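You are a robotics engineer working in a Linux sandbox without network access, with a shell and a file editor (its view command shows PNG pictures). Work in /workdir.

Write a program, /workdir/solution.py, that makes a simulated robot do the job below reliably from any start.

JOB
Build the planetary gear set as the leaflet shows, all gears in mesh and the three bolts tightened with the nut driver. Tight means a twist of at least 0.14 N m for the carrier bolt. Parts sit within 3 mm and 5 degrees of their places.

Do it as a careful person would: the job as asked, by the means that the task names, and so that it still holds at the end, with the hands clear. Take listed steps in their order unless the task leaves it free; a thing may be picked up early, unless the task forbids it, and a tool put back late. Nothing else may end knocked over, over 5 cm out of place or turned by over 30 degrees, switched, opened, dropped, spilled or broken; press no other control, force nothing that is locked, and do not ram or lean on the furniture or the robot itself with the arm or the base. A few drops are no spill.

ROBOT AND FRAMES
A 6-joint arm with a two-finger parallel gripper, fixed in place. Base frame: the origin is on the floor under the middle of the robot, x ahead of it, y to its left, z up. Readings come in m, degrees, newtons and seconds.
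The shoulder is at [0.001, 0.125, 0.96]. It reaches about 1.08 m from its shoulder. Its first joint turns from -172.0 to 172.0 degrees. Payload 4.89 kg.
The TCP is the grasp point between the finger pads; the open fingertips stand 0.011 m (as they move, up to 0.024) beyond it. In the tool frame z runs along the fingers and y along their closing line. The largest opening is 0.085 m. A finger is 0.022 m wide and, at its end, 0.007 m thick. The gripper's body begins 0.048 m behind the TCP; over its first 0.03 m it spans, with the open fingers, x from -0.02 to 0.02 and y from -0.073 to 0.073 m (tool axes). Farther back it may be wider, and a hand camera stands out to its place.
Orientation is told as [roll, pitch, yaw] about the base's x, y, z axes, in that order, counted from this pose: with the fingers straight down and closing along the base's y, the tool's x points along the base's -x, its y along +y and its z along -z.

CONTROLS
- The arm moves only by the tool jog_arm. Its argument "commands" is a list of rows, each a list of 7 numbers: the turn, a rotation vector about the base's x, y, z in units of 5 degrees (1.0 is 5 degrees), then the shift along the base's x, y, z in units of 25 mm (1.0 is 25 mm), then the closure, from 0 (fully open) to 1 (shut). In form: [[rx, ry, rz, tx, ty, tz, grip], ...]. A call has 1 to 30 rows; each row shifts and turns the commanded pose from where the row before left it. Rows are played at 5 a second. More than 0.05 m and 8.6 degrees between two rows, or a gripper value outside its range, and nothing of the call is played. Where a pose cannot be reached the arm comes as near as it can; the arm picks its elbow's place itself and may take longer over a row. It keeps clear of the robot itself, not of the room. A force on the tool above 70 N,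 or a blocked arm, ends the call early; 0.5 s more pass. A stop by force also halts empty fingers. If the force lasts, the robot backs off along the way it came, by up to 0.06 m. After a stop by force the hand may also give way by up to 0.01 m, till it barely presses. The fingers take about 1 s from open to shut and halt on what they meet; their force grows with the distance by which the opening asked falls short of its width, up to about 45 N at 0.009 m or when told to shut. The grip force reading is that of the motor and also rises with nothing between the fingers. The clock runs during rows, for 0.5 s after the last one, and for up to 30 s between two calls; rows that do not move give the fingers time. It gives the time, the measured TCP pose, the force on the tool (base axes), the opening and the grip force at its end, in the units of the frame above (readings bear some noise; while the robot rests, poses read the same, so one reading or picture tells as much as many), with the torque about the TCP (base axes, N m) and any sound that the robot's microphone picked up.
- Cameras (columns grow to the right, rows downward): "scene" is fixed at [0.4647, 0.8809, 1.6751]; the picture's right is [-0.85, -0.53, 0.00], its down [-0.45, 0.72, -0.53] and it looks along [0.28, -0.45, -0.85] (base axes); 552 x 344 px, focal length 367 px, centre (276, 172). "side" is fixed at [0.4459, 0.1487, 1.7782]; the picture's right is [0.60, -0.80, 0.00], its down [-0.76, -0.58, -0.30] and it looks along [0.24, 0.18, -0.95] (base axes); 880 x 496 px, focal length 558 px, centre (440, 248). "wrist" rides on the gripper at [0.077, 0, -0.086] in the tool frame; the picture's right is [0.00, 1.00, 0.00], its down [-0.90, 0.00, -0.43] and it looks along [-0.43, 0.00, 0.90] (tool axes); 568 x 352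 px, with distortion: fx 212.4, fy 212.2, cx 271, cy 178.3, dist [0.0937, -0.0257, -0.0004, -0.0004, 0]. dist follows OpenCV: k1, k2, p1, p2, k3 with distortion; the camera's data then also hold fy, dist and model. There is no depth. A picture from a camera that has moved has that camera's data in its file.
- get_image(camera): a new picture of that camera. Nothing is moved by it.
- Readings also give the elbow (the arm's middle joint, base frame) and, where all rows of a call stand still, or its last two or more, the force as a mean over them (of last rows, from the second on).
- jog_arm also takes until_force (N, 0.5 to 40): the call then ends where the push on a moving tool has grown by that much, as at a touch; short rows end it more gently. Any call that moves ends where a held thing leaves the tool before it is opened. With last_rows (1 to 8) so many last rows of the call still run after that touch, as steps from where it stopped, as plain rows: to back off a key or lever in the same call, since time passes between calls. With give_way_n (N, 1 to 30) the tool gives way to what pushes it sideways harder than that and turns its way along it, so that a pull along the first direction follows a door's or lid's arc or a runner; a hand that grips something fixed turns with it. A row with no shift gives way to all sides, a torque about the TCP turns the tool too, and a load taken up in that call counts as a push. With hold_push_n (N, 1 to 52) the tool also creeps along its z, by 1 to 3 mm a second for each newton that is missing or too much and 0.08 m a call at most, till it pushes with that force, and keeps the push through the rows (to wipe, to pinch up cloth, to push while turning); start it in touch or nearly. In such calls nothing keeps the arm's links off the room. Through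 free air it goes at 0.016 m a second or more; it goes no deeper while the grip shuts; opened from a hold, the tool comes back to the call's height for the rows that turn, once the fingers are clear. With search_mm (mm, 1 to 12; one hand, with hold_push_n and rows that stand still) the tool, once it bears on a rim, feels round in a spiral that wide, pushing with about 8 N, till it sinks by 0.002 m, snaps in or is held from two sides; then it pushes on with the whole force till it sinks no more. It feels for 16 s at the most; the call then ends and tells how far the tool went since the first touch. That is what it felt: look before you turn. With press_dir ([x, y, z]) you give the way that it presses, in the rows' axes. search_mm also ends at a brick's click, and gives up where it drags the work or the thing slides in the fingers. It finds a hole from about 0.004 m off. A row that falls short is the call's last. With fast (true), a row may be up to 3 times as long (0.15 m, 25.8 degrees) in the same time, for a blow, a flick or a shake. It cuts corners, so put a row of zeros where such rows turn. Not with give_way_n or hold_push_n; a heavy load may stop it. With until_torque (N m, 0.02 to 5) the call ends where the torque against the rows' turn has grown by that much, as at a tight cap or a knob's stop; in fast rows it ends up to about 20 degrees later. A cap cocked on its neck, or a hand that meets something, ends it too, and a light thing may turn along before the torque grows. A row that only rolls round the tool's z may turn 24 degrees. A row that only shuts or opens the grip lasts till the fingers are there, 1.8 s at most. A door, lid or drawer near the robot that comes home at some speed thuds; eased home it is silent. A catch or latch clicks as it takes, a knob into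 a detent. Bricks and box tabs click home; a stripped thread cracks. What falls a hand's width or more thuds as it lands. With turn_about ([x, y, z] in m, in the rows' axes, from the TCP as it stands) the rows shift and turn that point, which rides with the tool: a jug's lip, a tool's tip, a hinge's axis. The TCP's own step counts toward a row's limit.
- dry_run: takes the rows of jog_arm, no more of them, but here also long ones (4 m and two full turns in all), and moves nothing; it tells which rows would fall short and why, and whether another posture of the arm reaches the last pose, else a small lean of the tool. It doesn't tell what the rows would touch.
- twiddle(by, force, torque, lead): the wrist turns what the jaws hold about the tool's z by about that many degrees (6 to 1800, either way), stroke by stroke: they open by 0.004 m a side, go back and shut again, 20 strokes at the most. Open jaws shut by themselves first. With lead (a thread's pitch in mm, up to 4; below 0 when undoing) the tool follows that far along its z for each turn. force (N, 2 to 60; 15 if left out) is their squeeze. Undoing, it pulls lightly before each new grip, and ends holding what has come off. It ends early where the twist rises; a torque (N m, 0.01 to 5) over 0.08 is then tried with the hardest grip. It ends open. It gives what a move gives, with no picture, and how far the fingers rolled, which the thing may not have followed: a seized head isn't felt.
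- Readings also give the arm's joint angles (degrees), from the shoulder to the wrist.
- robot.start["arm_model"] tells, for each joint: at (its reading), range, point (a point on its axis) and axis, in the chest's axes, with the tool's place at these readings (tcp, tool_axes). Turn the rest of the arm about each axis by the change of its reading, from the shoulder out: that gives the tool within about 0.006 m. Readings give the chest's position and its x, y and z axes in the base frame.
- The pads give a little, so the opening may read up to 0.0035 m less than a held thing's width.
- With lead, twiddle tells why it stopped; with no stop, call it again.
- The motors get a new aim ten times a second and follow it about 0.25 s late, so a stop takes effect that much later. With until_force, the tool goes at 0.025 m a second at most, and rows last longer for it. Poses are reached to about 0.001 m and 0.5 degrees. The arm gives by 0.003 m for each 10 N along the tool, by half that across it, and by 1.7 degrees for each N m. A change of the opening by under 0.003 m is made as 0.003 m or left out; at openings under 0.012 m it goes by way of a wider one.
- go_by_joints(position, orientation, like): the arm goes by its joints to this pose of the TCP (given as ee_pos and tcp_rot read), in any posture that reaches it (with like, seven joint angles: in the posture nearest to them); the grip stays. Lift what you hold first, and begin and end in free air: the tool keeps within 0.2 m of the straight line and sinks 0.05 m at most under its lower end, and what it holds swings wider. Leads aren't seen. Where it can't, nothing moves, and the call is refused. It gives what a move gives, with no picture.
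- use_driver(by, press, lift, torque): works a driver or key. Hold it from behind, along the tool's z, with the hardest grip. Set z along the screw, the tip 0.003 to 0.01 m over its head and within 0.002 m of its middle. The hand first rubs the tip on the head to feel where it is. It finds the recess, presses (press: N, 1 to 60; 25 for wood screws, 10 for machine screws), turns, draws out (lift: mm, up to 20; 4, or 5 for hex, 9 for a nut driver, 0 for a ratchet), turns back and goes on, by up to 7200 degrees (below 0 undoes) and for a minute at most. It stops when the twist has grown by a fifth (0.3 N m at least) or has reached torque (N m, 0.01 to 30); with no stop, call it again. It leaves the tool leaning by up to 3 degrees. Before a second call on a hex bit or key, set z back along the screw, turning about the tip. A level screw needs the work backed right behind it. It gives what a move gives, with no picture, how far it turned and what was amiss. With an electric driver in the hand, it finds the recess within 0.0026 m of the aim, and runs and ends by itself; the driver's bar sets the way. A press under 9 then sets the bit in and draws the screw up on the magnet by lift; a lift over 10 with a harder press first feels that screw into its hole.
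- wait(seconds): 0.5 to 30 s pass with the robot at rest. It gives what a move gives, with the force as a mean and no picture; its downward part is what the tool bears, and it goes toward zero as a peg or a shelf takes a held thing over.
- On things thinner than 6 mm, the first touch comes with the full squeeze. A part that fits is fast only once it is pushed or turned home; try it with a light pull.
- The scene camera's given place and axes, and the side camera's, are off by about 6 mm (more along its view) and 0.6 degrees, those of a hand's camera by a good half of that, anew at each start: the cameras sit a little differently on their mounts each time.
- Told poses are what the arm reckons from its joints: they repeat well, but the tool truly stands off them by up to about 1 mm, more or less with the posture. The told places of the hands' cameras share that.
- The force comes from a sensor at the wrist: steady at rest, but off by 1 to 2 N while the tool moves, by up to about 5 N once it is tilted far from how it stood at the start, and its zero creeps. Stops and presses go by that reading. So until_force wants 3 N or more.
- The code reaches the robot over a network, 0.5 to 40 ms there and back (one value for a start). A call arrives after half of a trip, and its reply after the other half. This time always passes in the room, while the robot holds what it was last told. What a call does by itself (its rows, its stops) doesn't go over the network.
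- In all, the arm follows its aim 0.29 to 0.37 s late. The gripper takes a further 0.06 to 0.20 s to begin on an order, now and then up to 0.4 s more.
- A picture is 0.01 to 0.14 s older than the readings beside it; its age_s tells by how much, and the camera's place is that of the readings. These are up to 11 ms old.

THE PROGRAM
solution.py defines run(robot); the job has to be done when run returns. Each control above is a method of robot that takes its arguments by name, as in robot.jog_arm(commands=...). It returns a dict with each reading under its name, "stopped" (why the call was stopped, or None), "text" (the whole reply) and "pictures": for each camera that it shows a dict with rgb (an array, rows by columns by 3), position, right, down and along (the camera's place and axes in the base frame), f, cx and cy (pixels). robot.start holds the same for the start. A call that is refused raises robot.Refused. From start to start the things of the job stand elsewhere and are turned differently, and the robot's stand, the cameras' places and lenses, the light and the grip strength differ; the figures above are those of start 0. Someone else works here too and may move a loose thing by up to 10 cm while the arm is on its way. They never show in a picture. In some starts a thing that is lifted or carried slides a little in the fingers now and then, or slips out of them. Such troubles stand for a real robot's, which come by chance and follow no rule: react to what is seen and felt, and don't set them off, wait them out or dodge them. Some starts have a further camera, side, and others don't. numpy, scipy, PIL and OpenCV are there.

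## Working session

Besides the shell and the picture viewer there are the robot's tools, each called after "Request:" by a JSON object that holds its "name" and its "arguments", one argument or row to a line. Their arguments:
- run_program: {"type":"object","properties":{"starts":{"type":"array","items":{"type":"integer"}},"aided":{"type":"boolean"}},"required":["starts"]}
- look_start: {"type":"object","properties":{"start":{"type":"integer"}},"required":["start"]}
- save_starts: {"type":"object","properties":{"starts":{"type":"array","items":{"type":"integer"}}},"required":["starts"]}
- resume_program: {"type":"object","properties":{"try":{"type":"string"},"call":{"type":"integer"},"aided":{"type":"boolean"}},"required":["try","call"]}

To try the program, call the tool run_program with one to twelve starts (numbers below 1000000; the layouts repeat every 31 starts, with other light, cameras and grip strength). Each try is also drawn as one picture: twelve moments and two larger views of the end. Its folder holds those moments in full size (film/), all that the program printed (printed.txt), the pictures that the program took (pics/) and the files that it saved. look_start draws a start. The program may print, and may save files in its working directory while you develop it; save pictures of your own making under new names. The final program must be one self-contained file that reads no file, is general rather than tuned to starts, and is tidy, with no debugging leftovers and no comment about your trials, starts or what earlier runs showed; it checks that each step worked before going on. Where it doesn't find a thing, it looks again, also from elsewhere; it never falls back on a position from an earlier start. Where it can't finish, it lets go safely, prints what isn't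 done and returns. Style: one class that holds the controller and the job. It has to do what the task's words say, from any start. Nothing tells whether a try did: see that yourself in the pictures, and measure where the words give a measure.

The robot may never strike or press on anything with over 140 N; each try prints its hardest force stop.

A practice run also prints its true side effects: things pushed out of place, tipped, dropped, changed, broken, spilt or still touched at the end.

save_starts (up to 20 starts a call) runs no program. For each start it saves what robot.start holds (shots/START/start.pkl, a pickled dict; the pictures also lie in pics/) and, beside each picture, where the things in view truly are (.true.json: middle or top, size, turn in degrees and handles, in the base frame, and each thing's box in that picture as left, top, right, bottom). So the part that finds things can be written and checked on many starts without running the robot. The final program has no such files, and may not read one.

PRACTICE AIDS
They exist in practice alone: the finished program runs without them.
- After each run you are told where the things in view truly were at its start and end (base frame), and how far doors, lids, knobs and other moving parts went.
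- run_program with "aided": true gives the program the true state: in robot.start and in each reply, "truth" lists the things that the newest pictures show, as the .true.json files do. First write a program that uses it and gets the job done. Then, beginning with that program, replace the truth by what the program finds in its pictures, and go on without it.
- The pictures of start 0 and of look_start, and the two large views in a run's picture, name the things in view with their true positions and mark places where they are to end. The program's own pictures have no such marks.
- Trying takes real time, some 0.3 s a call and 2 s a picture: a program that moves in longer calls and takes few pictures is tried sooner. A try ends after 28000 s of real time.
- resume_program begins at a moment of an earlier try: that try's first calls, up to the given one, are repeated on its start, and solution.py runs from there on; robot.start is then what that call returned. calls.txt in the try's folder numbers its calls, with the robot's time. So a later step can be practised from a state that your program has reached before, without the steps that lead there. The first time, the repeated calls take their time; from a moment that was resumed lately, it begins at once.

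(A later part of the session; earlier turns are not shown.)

```bash
cd /workdir; ls; wc -l src/*.py dev/*.py; cat mk.sh; cat runs/010_start3/log.txt | head -120
```

```text
dev
lib0.py
mk.sh
pics
runs
shots
show_truth.py
solution.py
src
start0
summ.py
   92 src/a_geometry.py
  114 src/b_parts.py
  219 src/c_vision.py
  165 src/d_survey.py
  150 src/e_robot.py
   70 src/f_grasps.py
  428 src/g_builder.py
   33 dev/base0.py
   48 dev/base1.py
   38 dev/geofit.py
   69 dev/meas.py
   27 dev/off.py
   22 dev/tsurvey.py
  100 dev/wrap.py
 1575 total
#!/bin/bash
# mk.sh final | dev [extra.py]
cd /workdir
python3 - "$@" <<'PY'
import sys,glob
src='\n'.join(open(f).read().strip('\n')+'\n\n' for f in sorted(glob.glob('src/*.py'))).rstrip('\n')+'\n'
if sys.argv[1]=='dev':
    src+=open('dev/wrap.py').read()
    if len(sys.argv)>2: src+=open(sys.argv[2]).read()
compile(src,'solution.py','exec'); open('solution.py','w').write(src)
PY
   #1 jog 1  t=2 [ 345.8  402.  1087. ] [0.1 0.  0. ] F [0.0, 0.0, 0.0] M [-0.01, 0.0, -0.01] op 85.2 0.0    
   #2 jog 15  t=5 [618.9 558.2 970. ] [45.1 -0.1 -0.1] F [-0.3, -0.4, 0.6] M [0.06, -0.06, 0.0] op 85.2 0.0    
   #4 jog 10  t=8 [730.3 417.8 970.4] [32.  -0.2  0.2] F [-0.2, 0.0, 0.0] M [-0.02, -0.04, 0.0] op 85.2 0.0    
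   #6 jog 14  t=12 [493.8 249.2 970.6] [29.8 10.1  0.1] F [0.5, 0.0, 0.7] M [0.03, 0.05, -0.02] op 85.2 0.0    
   #8 jog 19  t=16 [477.7 669.3 970.1] [58.   0.1  0. ] F [-0.1, -0.7, 0.2] M [0.1, -0.02, 0.0] op 85.2 0.0    
   #10 jog 22  t=21 [805.6 256.9 970.3] [18.8  0.2  0.1] F [-0.3, 0.3, 0.1] M [-0.04, -0.03, 0.01] op 85.2 0.0    
   #12 jog 15  t=25 [551.7  86.7 970.3] [10.   9.9 -0.2] F [0.6, -0.2, -0.5] M [0.03, 0.08, -0.01] op 85.2 0.0    
   #14 jog 14  t=29 [844.6  82.6 970.2] [ 5.9 -0.1 -0.2] F [-0.4, -0.2, -0.4] M [0.02, -0.07, 0.0] op 85.2 0.0    
STOCK #15 7 views; wooden block 0.72 [591 480 754] L0; ring gear 0.82 [712  67 757] L0; carrier plate 0.77 [745 466 750] L0; carrier 0.70 [783 262 758] L0; nut driver 0.78 [ 772 -104  795] L0; thrust bearing 0.92 [501 186 746] L0; planet gear 0.86 [593 -69 749] L0; planet gear 0.85 [496 293 750] L0; planet gear 0.67 [ 517 -143  749] L0; sun gear 0.49 [488 571 772] L0; bronze washer 0.86 [618 552 760] L0; bronze washer 0.85 [619 504 760] L0; bronze washer 0.83 [618 456 759] L0; bronze washer 0.81 [618 408 760] L0; needle bearing 0.78 [559 330 749] L0; needle bearing 0.76 [469 443 749] L0; needle bearing 0.75 [511 498 750] L0; bolt 0.61 [625 243 748] L84; bolt 0.45 [779 619 747] L87; bolt 0.38 [698 653 747] L88; needle bearing 0.29 [611 237 749] L0; bolt 0.22 [1154  290  748] L83
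   #16 jog 11  t=37 [782.  261.9 871.1] [19.8  0.   0. ] F [-0.5, -0.2, -0.2] M [0.02, -0.09, -0.01] op 85.2 0.0    
   #18 jog 21  t=42 [778.6 241.8 830. ] [-100.3   20.    -0.3] F [-0.8, 0.0, -0.7] M [0.02, -0.14, -0.04] op 85.2 0.1    
   #20 jog 13  t=46 [782.  261.3 810.2] [-40.    0.1  -0.1] F [-0.4, -0.7, -0.4] M [0.09, -0.08, -0.01] op 85.2 0.1    
   #22 jog 13  t=49 [767.2 255.5 830.7] [ 20.  -15.1  -0.3] F [-0.8, -0.5, -0.3] M [0.05, -0.13, -0.01] op 85.2 0.1    
   #24 jog 13  t=53 [781.9 261.  810.6] [79.9  0.1  0.1] F [-0.4, -0.4, -0.1] M [0.06, -0.06, 0.0] op 85.2 0.0    
   #26 jog 13  t=56 [766.9 274.2 830.4] [140.   20.2   0. ] F [0.1, -1.2, 0.8] M [0.18, 0.05, -0.01] op 85.2 0.1    
STOCK #27 7 views; wooden block 0.73 [591 480 753] L0; ring gear 0.82 [712  68 757] L0; carrier plate 0.77 [744 467 750] L0; carrier 0.72 [783 262 757] L0; nut driver 0.78 [ 772 -104  794] L0; thrust bearing 0.92 [500 187 745] L0; planet gear 0.86 [593 -68 749] L0; planet gear 0.84 [496 294 749] L0; planet gear 0.66 [ 517 -142  749] L0; sun gear 0.47 [487 571 771] L0; bronze washer 0.85 [618 504 759] L0; bronze washer 0.85 [618 552 759] L0; bronze washer 0.83 [618 456 759] L0; bronze washer 0.81 [618 408 759] L0; needle bearing 0.83 [510 498 749] L0; needle bearing 0.78 [558 331 749] L0; needle bearing 0.76 [468 443 748] L0; bolt 0.60 [625 244 747] L84; bolt 0.38 [778 622 745] L95; bolt 0.37 [698 654 746] L90; needle bearing 0.35 [611 239 748] L0; bolt 0.24 [1151  305  745] L93
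CALIBRATED [ 0.94 -0.29  0.54  0.04  0.01  0.12] 739.6951389806562
   #28 jog 1  t=64 [767.  274.1 830.3] [139.9  20.1   0. ] F [-0.1, -1.4, 0.7] M [0.21, 0.02, 0.02] op 50.4 0.1    
   #29 jog 16  t=68 [652.6 456.2 833.8] [53.8  0.1  0. ] F [-0.4, -0.6, -0.4] M [0.09, -0.06, -0.01] op 50.4 0.1    
   #31 jog 7  t=70 [617.3 407.7 823.9] [53.8  0.1 -0.1] F [-0.3, -0.2, -0.1] M [0.03, -0.05, 0.0] op 50.4 0.1    
MEASURE #32 bronze washer 0.85 [618.   408.29 759.21] moved [-0.05 -0.16  0.38] lean 0.0 spin 0.0 TRUE d=[-0.    0.29  0.21] tilt 0 
PICK #32 bronze washer fit cost 1.4 [618.   408.29 778.95  54.     0.     0.  ] 42
   #33 jog 1  t=71 [617.3 407.8 823.9] [53.8  0.1 -0.1] F [-0.7, -0.2, 0.1] M [0.02, -0.09, -0.01] op 42.4 0.0    
   #34 jog 2  t=72 [617.3 407.8 823.9] [53.8  0.1 -0.1] F [-0.4, 0.0, -0.2] M [0.01, -0.05, -0.01] op 42.4 0.0    
   #35 jog 15 {'until_force': 5.0} t=76 [617.  407.8 779. ] [53.8  0.1  0. ] F [-0.2, 0.1, 0.2] M [-0.02, -0.04, 0.0] op 42.4 0.1    
   #36 jog 1  t=77 [617.  407.8 779. ] [53.8  0.1  0. ] F [-0.4, 0.0, 0.5] M [0.02, -0.04, 0.01] op 29.6 36.6    
   #37 jog 3  t=78 [616.9 407.6 794.1] [53.8  0.1  0. ] F [-0.5, -0.2, -0.6] M [0.03, -0.08, -0.03] op 29.6 37.0    
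Traceback (most recent call last):
  File "solution.py", line 1339, in run
    try: main(d)
         ~~~~^^^
  File "solution.py", line 1344, in main
    def main(d): d.build()
                 ~~~~~~~^^
  File "solution.py", line 1240, in build
    self.fit(kind, seat, depth)
    ~~~~~~~~^^^^^^^^^^^^^^^^^^^
  File "solution.py", line 1205, in fit
    turn = self.ways_to_seat(compose(carrier.pose, seat), np.arange(0, 360, period))
  File "solution.py", line 1158, in ways_to_seat
    raise RuntimeError(f"the hand has no room to seat the {self.held.kind.name}")
RuntimeError: the hand has no room to seat the bronze washer

END real 56s cpu 14s
```

```bash
cd /workdir; cat src/a_geometry.py src/b_parts.py
```

```text
"""Builds the planetary gear set of the leaflet with a six-joint arm and its wrist camera.

Lengths are in millimetres and angles in degrees.  A hand pose is the array
[x, y, z, yaw, pitch, roll] of the TCP; a positive pitch lifts the camera over the fingers.
A part's pose is its origin, in the middle of its underside, and its axes.
"""
import functools
import itertools
from types import SimpleNamespace as Record

import cv2
import numpy as np
from scipy import ndimage, optimize
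from scipy.spatial.transform import Rotation

ORIGIN = np.zeros(3)
UP = np.array([0.0, 0.0, 1.0])
FINGERS_DOWN = np.diag([-1.0, 1.0, -1.0])
NOMINAL_BENCH_HEIGHT = 740.0


# ---------------------------------------------------------------- geometry

def changed(record, **fields):
    return Record(**{**vars(record), **fields})


def wrap(angle, period=360.0):
    return (angle + period / 2) % period - period / 2


def heading(angle):
    """Level unit vectors at these angles about the vertical."""
    angle = np.radians(angle)
    return np.stack([np.cos(angle), np.sin(angle), np.zeros_like(angle)], axis=-1)


def bearing(vector):
    return np.degrees(np.arctan2(vector[..., 1], vector[..., 0]))


def unit(vector):
    return vector / np.maximum(np.linalg.norm(vector, axis=-1, keepdims=True), 1e-9)


def level_gap(first, second):
    return np.linalg.norm(np.asarray(first)[..., :2] - np.asarray(second)[..., :2], axis=-1)


def turned(yaw=0.0, pitch=0.0, roll=0.0):
    return Rotation.from_euler("xyz", [roll, pitch, yaw], degrees=True).as_matrix()


def frame(origin, axes=None):
    return Record(origin=np.array(origin, float), axes=np.eye(3) if axes is None else axes)


def hand_frame(hand):
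    return frame(hand[:3], turned(*hand[3:]) @ FINGERS_DOWN)


def to_world(pose, points):
    return np.asarray(points, float) @ pose.axes.T + pose.origin


def compose(outer, inner):
    return frame(to_world(outer, inner.origin), outer.axes @ inner.axes)


def relative(outer, pose):
    return frame((pose.origin - outer.origin) @ outer.axes, outer.axes.T @ pose.axes)


def nudged(pose, change):
    """A pose shifted by the first three numbers and turned about its origin by the last three."""
    return frame(pose.origin + change[:3], Rotation.from_rotvec(change[3:], degrees=True).as_matrix() @ pose.axes)


def spin_of(pose):
    return float(bearing(pose.axes[:, 0]))


def lean_of(pose):
    return float(np.degrees(np.arccos(np.clip(pose.axes[2, 2], -1, 1))))


def corners(xs, ys, zs):
    return np.array(list(itertools.product(xs, ys, zs)), float)


def circle(radius, z=0.0, count=24):
    return radius * heading(np.arange(count) * 360.0 / count) + z * UP

# ---------------------------------------------------------------- the parts

def solid(radius, bottom, top, weight=1.0, at=ORIGIN, inner=0.0):
    """A cylinder, or with an inner radius a tube; weight is the trust put in its outline."""
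    normals = circle(1.0, count=int(np.clip(4 * radius, 16, 80)))
    return Record(middle=at, rim=at + radius * normals, normals=normals, radius=radius, inner=inner,
                  bottom=bottom, top=top, weight=weight, dark=False)


def face(radius, z, weight=1.0, at=ORIGIN):
    """A circular edge on an upper face."""
    return solid(radius, None, z, weight, at)


def bore(radius, z, weight=1.0, at=ORIGIN):
    """The mouth of a hole, which is darker than its surroundings."""
    return changed(face(radius, z, weight, at), dark=True)


def slab(length, width, top, weight=1.0, at=ORIGIN):
    """A box, of which only the upper edges are looked for."""
    normals = np.repeat(heading(np.arange(4) * 90.0), 16, axis=0)
    along = np.tile(np.linspace(-1, 1, 16), 4)[:, None] * np.cross(UP, normals)
    return Record(middle=at, rim=at + (normals + along) * [length / 2, width / 2, 0], normals=normals,
                  radius=None, inner=0.0, bottom=0.0, top=top, weight=weight, dark=False)


def placed(shape, pose, weight=1.0):
    """The pieces of an upright shape, moved to a pose within another part."""
    lift, level = pose.origin[2], frame(pose.origin * [1, 1, 0], pose.axes)
    return [changed(piece, middle=to_world(level, piece.middle), rim=to_world(level, piece.rim),
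                    normals=piece.normals @ pose.axes.T, top=piece.top + lift, weight=piece.weight * weight,
                    bottom=None if piece.bottom is None else piece.bottom + lift) for piece in shape]


def bodies(shape, pose):
    """The two rims of each solid piece of a shape, as points of the base frame."""
    return [to_world(pose, np.vstack([piece.rim + piece.bottom * UP, piece.rim + piece.top * UP]))
            for piece in shape if piece.bottom is not None]


def kind_of(name, count, radius, height, shape, **more):
    """A kind of thing.

    period: the turn after which it looks the same, if it is not round.
    colour, band: the colour map in which the survey finds it, between these radii.
    grip: the width that the fingers take, the height of the contact and that of the fingertips.
    side_grip: for a part that may lie on its side, the height from which the fingers take it then.
    """
    traits = dict(period=None, colour="steel", band=(0, radius), grip=None, teeth=None, side_grip=None)
    return Record(name=name, count=count, radius=radius, height=height, shape=shape, **{**traits, **more})


PINS = 41.25 * heading(np.array([0.0, 120.0, 240.0]))
POSTS = 42.0 * heading(np.array([60.0, 180.0, 300.0]))
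CARRIER_FLOOR, GEAR_SEAT, POST_TOP, PIN_TOP = 10.0, 12.0, 31.0, 35.0
BLOCK_TOP, PEG_TOP, RACK_TOP = 9.0, 18.0, 28.0
PEGS = corners((-72, -24, 24, 72), (27,), (0,))
RACK_HOLES = corners((18, 48, 78), (-29,), (0,))
SHANK_LENGTH = 16.0
STAND_RADIUS, STAND_TOP = 40.0, 27.0

CARRIER = kind_of("carrier", 1, 71, PIN_TOP, [
    solid(71, 0, CARRIER_FLOOR, 0), face(70.6, CARRIER_FLOOR, 0.5), solid(5, 0, 24, 0), face(4.75, 24.6),
    *(piece for at in PINS for piece in (solid(5.8, 0, PIN_TOP - 1, 0, at), face(5.85, PIN_TOP - 1, 1, at))),
    *(piece for at in POSTS for piece in (solid(7, 0, POST_TOP, 0, at), face(7, POST_TOP, 0.5, at),
                                          bore(3.1, POST_TOP, 1, at)))], period=120)
WASHER = kind_of("bronze washer", 4, 15, 2, [solid(15, 0, 2, inner=6.8), face(6.8, 2, 0.3)],
                 colour="bronze", grip=(30, 1, -2.5))
NEEDLE = kind_of("needle bearing", 3, 9, 18, [solid(9, 0, 18, inner=6.2), bore(6.2, 18)],
                 colour="brass", grip=(18, 11, 4), side_grip=10.5)
PLANET = kind_of("planet gear", 3, 21, 18, [solid(21, 0, 18, 0, inner=9.4), bore(9.4, 18), face(15.6, 18, 0.3)],
                 grip=(41.5, 11, 4), teeth=Record(count=15, radii=(17.8,), z=18))
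SUN = kind_of("sun gear", 1, 24.5, 56, [solid(24.5, 0, 18, 0), solid(9.7, 18, 56)],
              grip=(19.4, 44, 32), teeth=Record(count=18, radii=(21.5,), z=18))
RING = kind_of("ring gear", 1, 68, 33, [solid(68, 0, 33, inner=65), solid(65, 0, 18, 0, inner=57.5), face(65, 33)],
               colour="dark", band=(58, 69), grip=(4, 27, 20), teeth=Record(count=48, radii=(59.5, 61), z=18))
PLATE = kind_of("carrier plate", 1, 53, 20, [
    solid(53, 0, 5), solid(17, 5, 20, 0.5, inner=11.3), bore(11.3, 20),
    *(face(6.2, 5, 1, at) for at in PINS), *(bore(3.3, 5, 1, at) for at in POSTS)], period=120, grip=(34, 13, 7))
THRUST = kind_of("thrust bearing", 1, 21, 10, [solid(21, 0, 10, inner=11.2), face(11.2, 10)], grip=(42, 6, 2))
BOLT = kind_of("bolt", 3, 6.5, 25, [solid(2.5, 0, SHANK_LENGTH), solid(6.5, SHANK_LENGTH, 17), solid(5.4, 17, 25)],
               colour="brass", band=(0, 9), grip=(10, 22, 18.5), side_grip=19.5)
DRIVER = kind_of("nut driver", 1, 15, 109, [
    solid(7, 0, 30, 0), solid(3, 30, 52, 0), solid(15, 63, 102), solid(13, 102, 109, 0), face(13, 109)],
    colour="blue", grip=(30, 88, 68))
BLOCK = kind_of("wooden block", 1, 56, RACK_TOP, [
    slab(212, 112, BLOCK_TOP), slab(94, 30, RACK_TOP, 0.3, RACK_HOLES[1]),
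    *(solid(10, 0, PEG_TOP, 0, at) for at in PEGS), *(bore(3.6, RACK_TOP, 2, at) for at in RACK_HOLES)],
    period=360, colour="wood")
KINDS = (BLOCK, CARRIER, RING, PLATE, DRIVER, SUN, PLANET, THRUST, WASHER, NEEDLE, BOLT)


def assembly_shape(fitted, weight=0.5):
    """The carrier with the parts that are fitted to it."""
    return CARRIER.shape + [piece for part in fitted for piece in placed(part.kind.shape, part.seat, weight)]


def middle_of(thing):
    return to_world(thing.pose, thing.kind.height / 2 * UP)


def resting_poses(kind, spot):
    """The ways in which a thing can rest on a spot of a level surface."""
    spins = np.arange(0, kind.period, 6) if kind.period else (0,)
    poses = [] if kind is BOLT else [frame(spot, turned(spin)) for spin in spins]
    if kind is BOLT:
        poses.append(frame(spot + kind.height * UP, turned(pitch=180)))
    if kind.side_grip:
        for direction in np.arange(0, 360 if kind is BOLT else 180, 15):
            axes = turned(direction, 90)
            poses.append(frame(spot + kind.radius * UP - kind.height / 2 * axes[:, 2], axes))
    return poses
```

```bash
cd /workdir; cat src/g_builder.py
```

```text
# ---------------------------------------------------------------- the controller and the job

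class GearSetBuilder:
    """Drives the robot through the leaflet's steps.  A step that goes wrong raises RuntimeError and is tried anew."""

    def __init__(self, robot):
        self.robot = robot
        self.read(robot.start)
        self.aim = self.hand.copy()
        self.closure = 0.0
        self.mount = np.zeros(6)
        self.bench = NOMINAL_BENCH_HEIGHT
        self.chart = chart_of((-1200, -1200), (1260, 1200), 10)
        self.surroundings = np.full(self.chart.size, self.bench, np.float32)
        self.inland = None
        self.things = []
        self.fitted = []
        self.held = None
        self.surveys = 0

    # ------------------------------------------------------------ moving

    def read(self, reply):
        self.reply = reply
        self.hand = unwound(np.concatenate([1000 * np.asarray(reply["ee_pos"]), reply["tcp_rot"][::-1]]))
        self.opening = 1000 * reply["opening"]

    def play(self, path, **options):
        """Plays a row for each hand pose of a path; tells whether the hand got to its end."""
        rows = []
        for hand in path:
            turn = Rotation.from_matrix(turned(*hand[3:]) @ turned(*self.aim[3:]).T).as_rotvec(degrees=True)
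            rows.append([*map(float, turn / 5), *map(float, (hand[:3] - self.aim[:3]) / 25), self.closure])
            self.aim = hand.copy()
        for first in range(0, len(rows), 30):
            self.read(self.robot.jog_arm(commands=rows[first:first + 30], **options))
            if self.held and self.opening < self.held.width - 3.6:
                self.aim, lost, self.held = self.hand.copy(), self.held, None
                raise RuntimeError(f"the {lost.kind.name} slipped out of the fingers")
            if self.reply["stopped"] or "out of reach" in self.reply["text"]:
                self.aim = self.hand.copy()
                return False
        return True

    def line(self, start, goal, step=30.0):
        count = int(max(np.linalg.norm(goal[:3] - start[:3]) / step, np.linalg.norm(goal[3:] - start[3:]) / 7.5)) + 1
        return list(np.linspace(start, goal, count + 1)[1:])

    def move(self, goal, step=30.0):
        """Moves the hand in a straight line through free air."""
        if not self.play(self.line(self.aim, goal, step) + [goal]):
            raise RuntimeError("the arm was stopped on its way")

    def rise(self, height):
        self.move(shifted(self.aim, height * UP), 15)

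    def lower(self, height, force=5.0):
        """Lowers the hand to a height or to a touch, and tells how far above that height it ends."""
        goal = np.array([*self.aim[:2], height, *self.aim[3:]])
        if not self.play(self.line(self.aim, goal, 3), until_force=force):
            self.aim = np.array([*goal[:2], self.hand[2], *goal[3:]])
        return self.hand[2] - height

    def load(self):
        """The points of what the hand holds, in the tool frame."""
        return bodies(self.held.kind.shape, self.held.grip) if self.held else []

    def relief(self, without=None):
        return relief_of(self.chart, self.surroundings, [thing for thing in self.things if thing is not without])

    def travel(self, goal):
        """Takes the hand over everything on the bench to a pose in free air."""
        relief, load, start = self.relief(), self.load(), self.aim
        opening = min(self.opening, FULL_OPENING)
        lowest = np.vstack([*gripper(round(opening)).fingers, *load])

        def height_needed(hand):
            over_parts = self.bench + SUN.height - to_world(hand_frame(hand), lowest)[:, 2].min()
            away = min(level_gap(hand, start), level_gap(hand, goal)) > 70
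            return hand[2] + 8 + max(lift_needed(relief, hand, opening, 3, load), over_parts if away else -np.inf)

        path = path_between(start, unwound(goal), height_needed)
        if path is None:
            raise RuntimeError("there is no way for the arm to a pose")
        end = np.array([*goal[:3], *path[-1][3:]])
        if not self.play(self.line(start, path[0], 20) + list(path) + self.line(path[-1], end, 20) + [end]):
            raise RuntimeError("the arm was stopped on its way")

    def open_to(self, opening):
        self.closure = float(np.clip(1 - opening / FULL_OPENING, 0, 1))
        self.play([self.aim])

    def let_go(self, play=7.0):
        width, self.held = self.held.width, None
        self.open_to(width + play)

    # ------------------------------------------------------------ looking

    def look(self):
        """A view of the wrist camera, in which the gripper hides what lies behind it."""
        picture = self.robot.get_image(camera="wrist")["pictures"]["wrist"]
        tool, parts = hand_frame(self.hand), gripper(round(self.opening))
        view = hidden(make_view(picture, self.mount), [to_world(tool, points) for points in parts.fingers + parts.linkage])
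        return changed(view, tool=tool)

    def look_from(self, hand):
        """A view from a pose, or from as much higher as keeps the hand clear."""
        lift = lift_needed(self.relief(), hand, self.opening, 2, self.load())
        self.travel(shifted(hand, max(lift + 5, 0) * UP))
        return self.look()

    def beside(self, hand):
        """A second pose from which to see what lies under a hand pose."""
        relief = self.relief()
        ahead, left = heading(hand[3]), heading(hand[3] + 90)
        poses = [shifted(hand, shift + 10 * UP) for shift in (60 * ahead, 50 * left, -50 * left, -45 * ahead)]
        poses = [pose for pose in poses if reachable(pose) and reachable(shifted(pose, 40 * UP))] or [shifted(hand, 25 * UP)]
        return min(poses, key=lambda pose: max(lift_needed(relief, pose, self.opening, 2, self.load()), 15))

    def viewpoints(self, views):
        """Hand poses, high over the bench as far as these views show it, that see all of it."""
        wide = chart_of((-1200, -1200), (1260, 1200), 10)
        bench = wide.points[bare_bench(views, wide, self.bench)]
        if len(bench) == 0:
            raise RuntimeError("the bench is not in sight")
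        from_walls = depth_within(wide, area_of(wide, np.vstack([bench, SHOULDER])))
        from_bench = depth_within(wide, ~area_of(wide, bench))
        poses = []
        for radius, step, pitch in ((500, 20, 10), (790, -13, 0)):
            for yaw in np.arange(-150, 150, abs(step))[::np.sign(step)] + (self.surveys * 0.4 * step) % abs(step):
                point = SHOULDER * [1, 1, 0] + radius * heading(yaw) + (self.bench + 230) * UP
                if look_up(wide, from_walls, point) > 70 and look_up(wide, from_bench, point) < 40:
                    poses.append(np.array([*point, yaw, pitch, 0.0]))
        return poses, bench

    def survey(self):
        """Looks over the whole bench and notes where everything is."""
        self.open_to(FULL_OPENING)
        scene, views, visited = make_view(self.robot.start["pictures"]["scene"], np.zeros(6)), [], []
        for _ in range(3):
            poses, bench = self.viewpoints([scene] + views)
            for pose in poses:
                if not any(np.allclose(pose, other) for other in visited):
                    self.travel(pose)
                    views.append(self.look())
                    visited.append(pose)
        self.surveys += 1
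        self.chart = chart_of(bench.min(axis=0) - 80, bench.max(axis=0) + 80, 2.0)
        self.take_stock(views)
        return views

    def take_stock(self, views):
        """Finds the things in the views, and takes all else that isn't bench for an obstacle."""
        chart = self.chart
        self.things = find_things(views, chart, self.bench, self.fitted)
        bare = bare_bench(views, chart, self.bench)
        top = area_of(chart, chart.points[bare])
        floor = area_of(chart, np.vstack([chart.points[bare], SHOULDER])) & ~top
        for thing in self.things:
            reach = 70 if thing.kind is DRIVER else 14
            footprint = area_of(chart, np.vstack(bodies(thing.shape, thing.pose)))
            bare |= depth_within(chart, ~footprint) < reach
        depth = depth_within(chart, ~bare & ~floor)
        bulky = depth_within(chart, depth < 14) < 16
        self.surroundings = (self.bench + bulky * np.minimum(0.9 * depth + 8, 200)).astype(np.float32)
        self.inland = depth_within(chart, top)

    def the(self, kind):
        for thing in self.things:
            if thing.kind is kind:
                return thing
        raise RuntimeError(f"the {kind.name} is not in sight")

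    def calibrate(self, far_views):
        """Finds the camera's true mount and the bench's height by looking at the carrier from all sides."""
        carrier = self.the(CARRIER)
        outward = bearing(carrier.pose.origin - SHOULDER)
        views, poses = [], []
        for turn, pitch, height in ((0, 0, 130), (-120, 20, 90), (-60, 0, 70), (0, -15, 90), (60, 0, 70), (120, 20, 90)):
            hand = np.array([*(carrier.pose.origin + height * UP + pitch * heading(outward + turn)), outward + turn, pitch, 0])
            views.append(self.look_from(hand))
            found = recognise(views[-1:], CARRIER, CARRIER.shape, self.near(carrier), 14)
            if found.score < 0.4:
                raise RuntimeError("the carrier is not where it was seen")
            poses.append(found.pose)
        for view in best_views(far_views, carrier.pose.origin, 2):
            found = recognise([view], CARRIER, CARRIER.shape, self.near(carrier), 14)
            if found.score > 0.5 and level_gap(found.pose.origin, poses[0].origin) < 10:
                views.append(view)
                poses.append(found.pose)
        poses = [refine([view], CARRIER.shape, pose, (5, 5, 5, 2, 2, 2)) for view, pose in zip(views, poses)]
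        marks = np.vstack([PINS + PIN_TOP * UP, POSTS + POST_TOP * UP, circle(CARRIER.radius, CARRIER_FLOOR, 4)])
        mount, pose = fit_mount(views, poses, marks)
        if score_of([mounted(view, mount) for view in views], CARRIER.shape, pose) < 0.5:
            raise RuntimeError("the views of the carrier don't agree")
        self.mount, self.bench = mount, pose.origin[2]
        self.take_stock([mounted(view, mount) for view in far_views])

    @staticmethod
    def near(thing):
        """Guesses of a thing's pose, turned a little either way."""
        turns = (0, 3, -3) if thing.kind.period else (0,)
        return [nudged(thing.pose, np.array([0, 0, 0, 0, 0, turn])) for turn in turns]

    def measure(self, thing, views):
        """Finds a thing anew in close views; a small one may turn out to be of the other small kind."""
        spot = middle_of(thing)
        spot[2] = floor_at(spot, self.bench, [other for other in self.things if other is not thing])
        if thing.kind.side_grip:
            rivals = [recognise(views, kind, kind.shape, resting_poses(kind, spot) + [thing.pose] * (kind is thing.kind), 7)
                      for kind in (NEEDLE, BOLT)]
        else:
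            rivals = [recognise(views, thing.kind, thing.shape, self.near(thing), 8)]
        found = max(rivals, key=lambda rival: rival.score)
        if found.score < (0.3 if thing.kind.side_grip or thing.kind is RING else 0.4):
            raise RuntimeError(f"the {thing.kind.name} is not where it was seen")
        if found.kind.teeth:
            found.pose = compose(found.pose, frame(ORIGIN, turned(tooth_phase(views, found.pose, found.kind.teeth)[0])))
        vars(thing).update(vars(found), checked=True)

    # ------------------------------------------------------------ taking and setting down

    def plan_grasp(self, thing):
        others = [other for other in self.things if other is not thing]
        floor = min(floor_at(middle_of(thing), self.bench, others), self.bench + CARRIER_FLOOR)
        grasp = best_grasp(thing, floor + 0.01, self.relief(without=thing))
        if grasp is None:
            raise RuntimeError(f"the fingers can't get at the {thing.kind.name}")
        return grasp

    def approach(self, thing):
        """Brings the open hand over a thing, measures the thing from there and gives the way to take it."""
        grasp = self.plan_grasp(thing)
        for _ in range(3):
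            self.open_to(max(grasp.opening, 50))
            hover = shifted(grasp.hand, 45 * UP)
            self.measure(thing, [self.look_from(self.beside(hover)), self.look_from(hover)])
            grasp = self.plan_grasp(thing)
            if np.abs(grasp.hand[3:] - hover[3:]).max() < 32 and level_gap(grasp.hand, hover) < 40:
                break
        return grasp

    def pick(self, thing, grasp):
        self.open_to(grasp.opening)
        self.things = [other for other in self.things if other is not thing]
        self.move(np.array([*grasp.hand[:2], self.aim[2], *grasp.hand[3:]]))
        if self.lower(grasp.hand[2]) > 1.5:
            self.rise(40)
            raise RuntimeError(f"the fingers met something beside the {thing.kind.name}")
        self.open_to(0)
        if abs(self.opening + 1 - grasp.width) > 3.5:
            self.open_to(grasp.opening)
            self.rise(40)
            raise RuntimeError(f"the fingers missed the {thing.kind.name}")
        tool = hand_frame(self.hand)
        grip = relative(tool, grasp.pose)
        grip.origin[1] -= relative(tool, frame(grasp.point)).origin[1]
        self.held = Record(kind=thing.kind, grip=grip, width=self.opening)
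        self.rise(15)

    def free_spots(self, room):
        """Places of the bench that have some room round them and lie well within reach, the nearest first."""
        relief = self.relief()
        space = np.minimum(depth_within(self.chart, relief.layers[0] < self.bench + 1), self.inland - 30)[::10, ::10]
        points = self.chart.points[::10, ::10] + self.bench * UP
        reach = level_gap(points, SHOULDER)
        usable = (space > room) & (reach > 480) & (reach < 830)
        costs = level_gap(points, self.aim) - 5 * np.minimum(space, room + 45)
        return points[usable][np.argsort(costs[usable])]

    def landing(self, hand):
        """A hand pose, moved up or down until the held part or a finger rests on the bench."""
        points = to_world(hand_frame(hand), np.vstack([*gripper(round(self.held.width)).fingers, *self.load()]))
        return shifted(hand, (self.bench - points[:, 2].min()) * UP)

    def set_down(self, pitch):
        """Sets the held part on a free place from which it can be taken well, with the hand at a pitch."""
        kind, grip, relief = self.held.kind, self.held.grip, self.relief()
        for spot in self.free_spots(kind.radius + 15)[:120:3]:
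            outward = bearing(spot - SHOULDER)
            for yaw in sorted(outward + np.arange(0, 360, 30), key=lambda yaw: abs(wrap(yaw - self.aim[3]))):
                hand = np.array([0, 0, 0, yaw, pitch, 0.0])
                hand = self.landing(unwound(shifted(hand, spot - to_world(compose(hand_frame(hand), grip), kind.height / 2 * UP))))
                thing = Record(kind=kind, shape=kind.shape, pose=compose(hand_frame(hand), grip), score=1, checked=True)
                if margin_at(relief, shifted(hand, UP), self.held.width + 12) < 8:
                    continue
                if 75 < lean_of(thing.pose) < 105:
                    ways = [way for way in side_grasps(thing, self.bench + 0.01) if way.purpose == RAISE]
                    if margin_at(relief, ways[0].hand, 30) < 14:
                        continue
                self.travel(shifted(hand, 12 * UP))
                self.lower(hand[2] - 2, 4)
                self.let_go(12)
                self.things.append(thing)
                self.rise(35)
                return thing
        raise RuntimeError(f"there is no free place for the {kind.name}")

    def take(self, kind):
        """Takes a loose part of a kind, first moving it or standing it up if it can't be fitted as it is."""
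        thing = None
        for _ in range(8):
            if thing is None or thing.kind is not kind:
                thing = self.choose(kind)
            grasp = self.approach(thing)
            if thing.kind is not kind:
                continue
            inverted = lean_of(thing.pose) > 135
            self.pick(thing, grasp)
            if grasp.purpose == FIT:
                return
            pitch = grasp.hand[4]
            if grasp.purpose == MOVE:
                thing = self.set_down(pitch - 60 * np.sign(pitch - 1) * inverted)
            elif kind is BOLT:
                thing = self.stand_in_rack()
            else:
                thing = self.set_down(hand_holding(self.held.grip, frame(self.aim[:3]))[4])
        raise RuntimeError(f"the {kind.name} couldn't be brought into the hand")

    def choose(self, kind):
        """The loose thing that is most likely of a kind."""
        likely = [thing for thing in self.things if thing.kind is kind]
        if kind.side_grip:
            likely += [thing for thing in self.things if thing.kind.side_grip and not thing.checked]
        if not likely:
            raise RuntimeError(f"no loose {kind.name} is in sight")
        return min(likely, key=lambda thing: (thing.kind is not kind, thing.score < 0.35, level_gap(thing.pose.origin, SHOULDER)))

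    # ------------------------------------------------------------ fitting

    def ways_to_seat(self, seat, spins):
        """The best of these turns of a seat at which the hand can bring the held part there."""
        relief, options = self.relief(), []
        for spin in spins:
            hand = hand_holding(self.held.grip, compose(seat, frame(ORIGIN, turned(spin))))
            margin = margin_at(relief, hand, self.held.width + 8)
            options.append((0.02 * abs(wrap(hand[3] - bearing(hand[:3] - SHOULDER))) - min(margin, 8), margin, spin))
        _, margin, spin = min(options)
        if margin == 0:
            raise RuntimeError(f"the hand has no room to seat the {self.held.kind.name}")
        return frame(ORIGIN, turned(spin))

    def check_grip(self, views):
        """Measures the held part's pose in the fingers."""
        kind, grip = self.held.kind, self.held.grip
        local = suited([changed(view, eye=relative(view.tool, frame(view.eye)).origin, axes=view.axes @ view.tool.axes)
                        for view in views], kind)
        lean = 4 if kind in (RING, DRIVER) else 0
        fitted = refine(local, kind.shape, search(local, kind.shape, [grip], 3, 0.5), (2, 2, 0, lean, lean, 3 * bool(kind.period)))
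        if kind.teeth:
            fitted = compose(fitted, frame(ORIGIN, turned(tooth_phase(local, fitted, kind.teeth)[0])))
        self.held.grip = fitted

    def views_over(self, hand, thing):
        """Two views from over a hand pose, in which a thing and the held part are measured."""
        views = [self.look_from(self.beside(hand)), self.look_from(hand)]
        self.check_grip(views)
        self.measure(thing, [hidden(view, [to_world(view.tool, points) for points in self.load()]) for view in views])

    def bring(self, pose):
        """Moves the held part to a pose, as exactly as the arm's steps allow."""
        goal = hand_holding(self.held.grip, pose)
        goal[3] = self.aim[3] + wrap(goal[3] - self.aim[3])
        self.move(goal)
        for _ in range(2):
            error = (pose.origin - compose(hand_frame(self.hand), self.held.grip).origin) * [1, 1, 0]
            if np.linalg.norm(error) < 0.65:
                break
            self.move(shifted(self.aim, 0.7 * error))

    def insert(self, seat, depth, force):
        """Lowers the held part into a seat that it meets at a depth above it, feeling round if it lands on a rim."""
        mouth = frame(seat.origin + (depth + 3) * UP, seat.axes)
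        height = hand_holding(self.held.grip, seat)[2]
        for shift in np.vstack([ORIGIN, circle(1.1, count=4), circle(2.0, count=6)]):
            self.bring(frame(mouth.origin + shift, mouth.axes))
            if self.lower(height - 1.5, force) < 3:
                return
            self.move(np.array([*self.aim[:2], height + depth + 3, *self.aim[3:]]))
        raise RuntimeError(f"the {self.held.kind.name} doesn't go into its seat")

    def fit(self, kind, seat, depth):
        """Takes a part and puts it into a seat, which is given in the carrier's frame."""
        self.take(kind)
        carrier = self.the(CARRIER)
        period = kind.period or (360 / kind.teeth.count if kind.teeth else 15)
        turn = self.ways_to_seat(compose(carrier.pose, seat), np.arange(0, 360, period))
        hover = hand_holding(self.held.grip, compose(carrier.pose, compose(seat, turn)))
        self.views_over(shifted(hover, max(depth + 12, 35) * UP), carrier)
        self.insert(compose(carrier.pose, compose(seat, turn)), depth, 8)
        self.let_go()
        self.rise(45)
        self.confirm(kind, seat)

    def confirm(self, kind, seat):
        """Sees that a part sits in its seat, and counts it as fitted."""
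        carrier, views = self.the(CARRIER), [self.look()]
        shape = assembly_shape(self.fitted) + placed(kind.shape, seat, 0)
        carrier.pose = refine(views, shape, carrier.pose, (2, 2, 0, 0, 0, 2))
        shape = [changed(piece, weight=0) for piece in carrier.shape] + placed(kind.shape, seat)
        pose = refine(suited(views, kind), shape, carrier.pose, (2, 2, 0, 0, 0, 0))
        if score_of(suited(views, kind), shape, pose) < 0.3 or level_gap(pose.origin, carrier.pose.origin) > 2.2:
            raise RuntimeError(f"the {kind.name} doesn't sit in its seat")
        self.fitted.append(Record(kind=kind, seat=seat))
        carrier.shape = assembly_shape(self.fitted)

    # ------------------------------------------------------------ the job

    def steps(self):
        """The leaflet's steps for the parts: the kind, its seat in the carrier and the depth that it slides down."""
        pins = [frame(pin) for pin in PINS]
        yield WASHER, frame(CARRIER_FLOOR * UP), 15
        for kind, height, depth in ((WASHER, CARRIER_FLOOR, 25), (NEEDLE, GEAR_SEAT, 23), (PLANET, GEAR_SEAT, 23)):
            yield from ((kind, frame(pin + height * UP), depth) for pin in PINS)
        yield SUN, frame(GEAR_SEAT * UP), 18
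        yield RING, frame(CARRIER_FLOOR * UP, turned(3.75)), 20
        yield PLATE, frame(POST_TOP * UP), 37

    def build(self):
        self.calibrate(self.survey())
        for kind, seat, depth in self.steps():
            self.fit(kind, seat, depth)


def run(robot):
    GearSetBuilder(robot).build()
```

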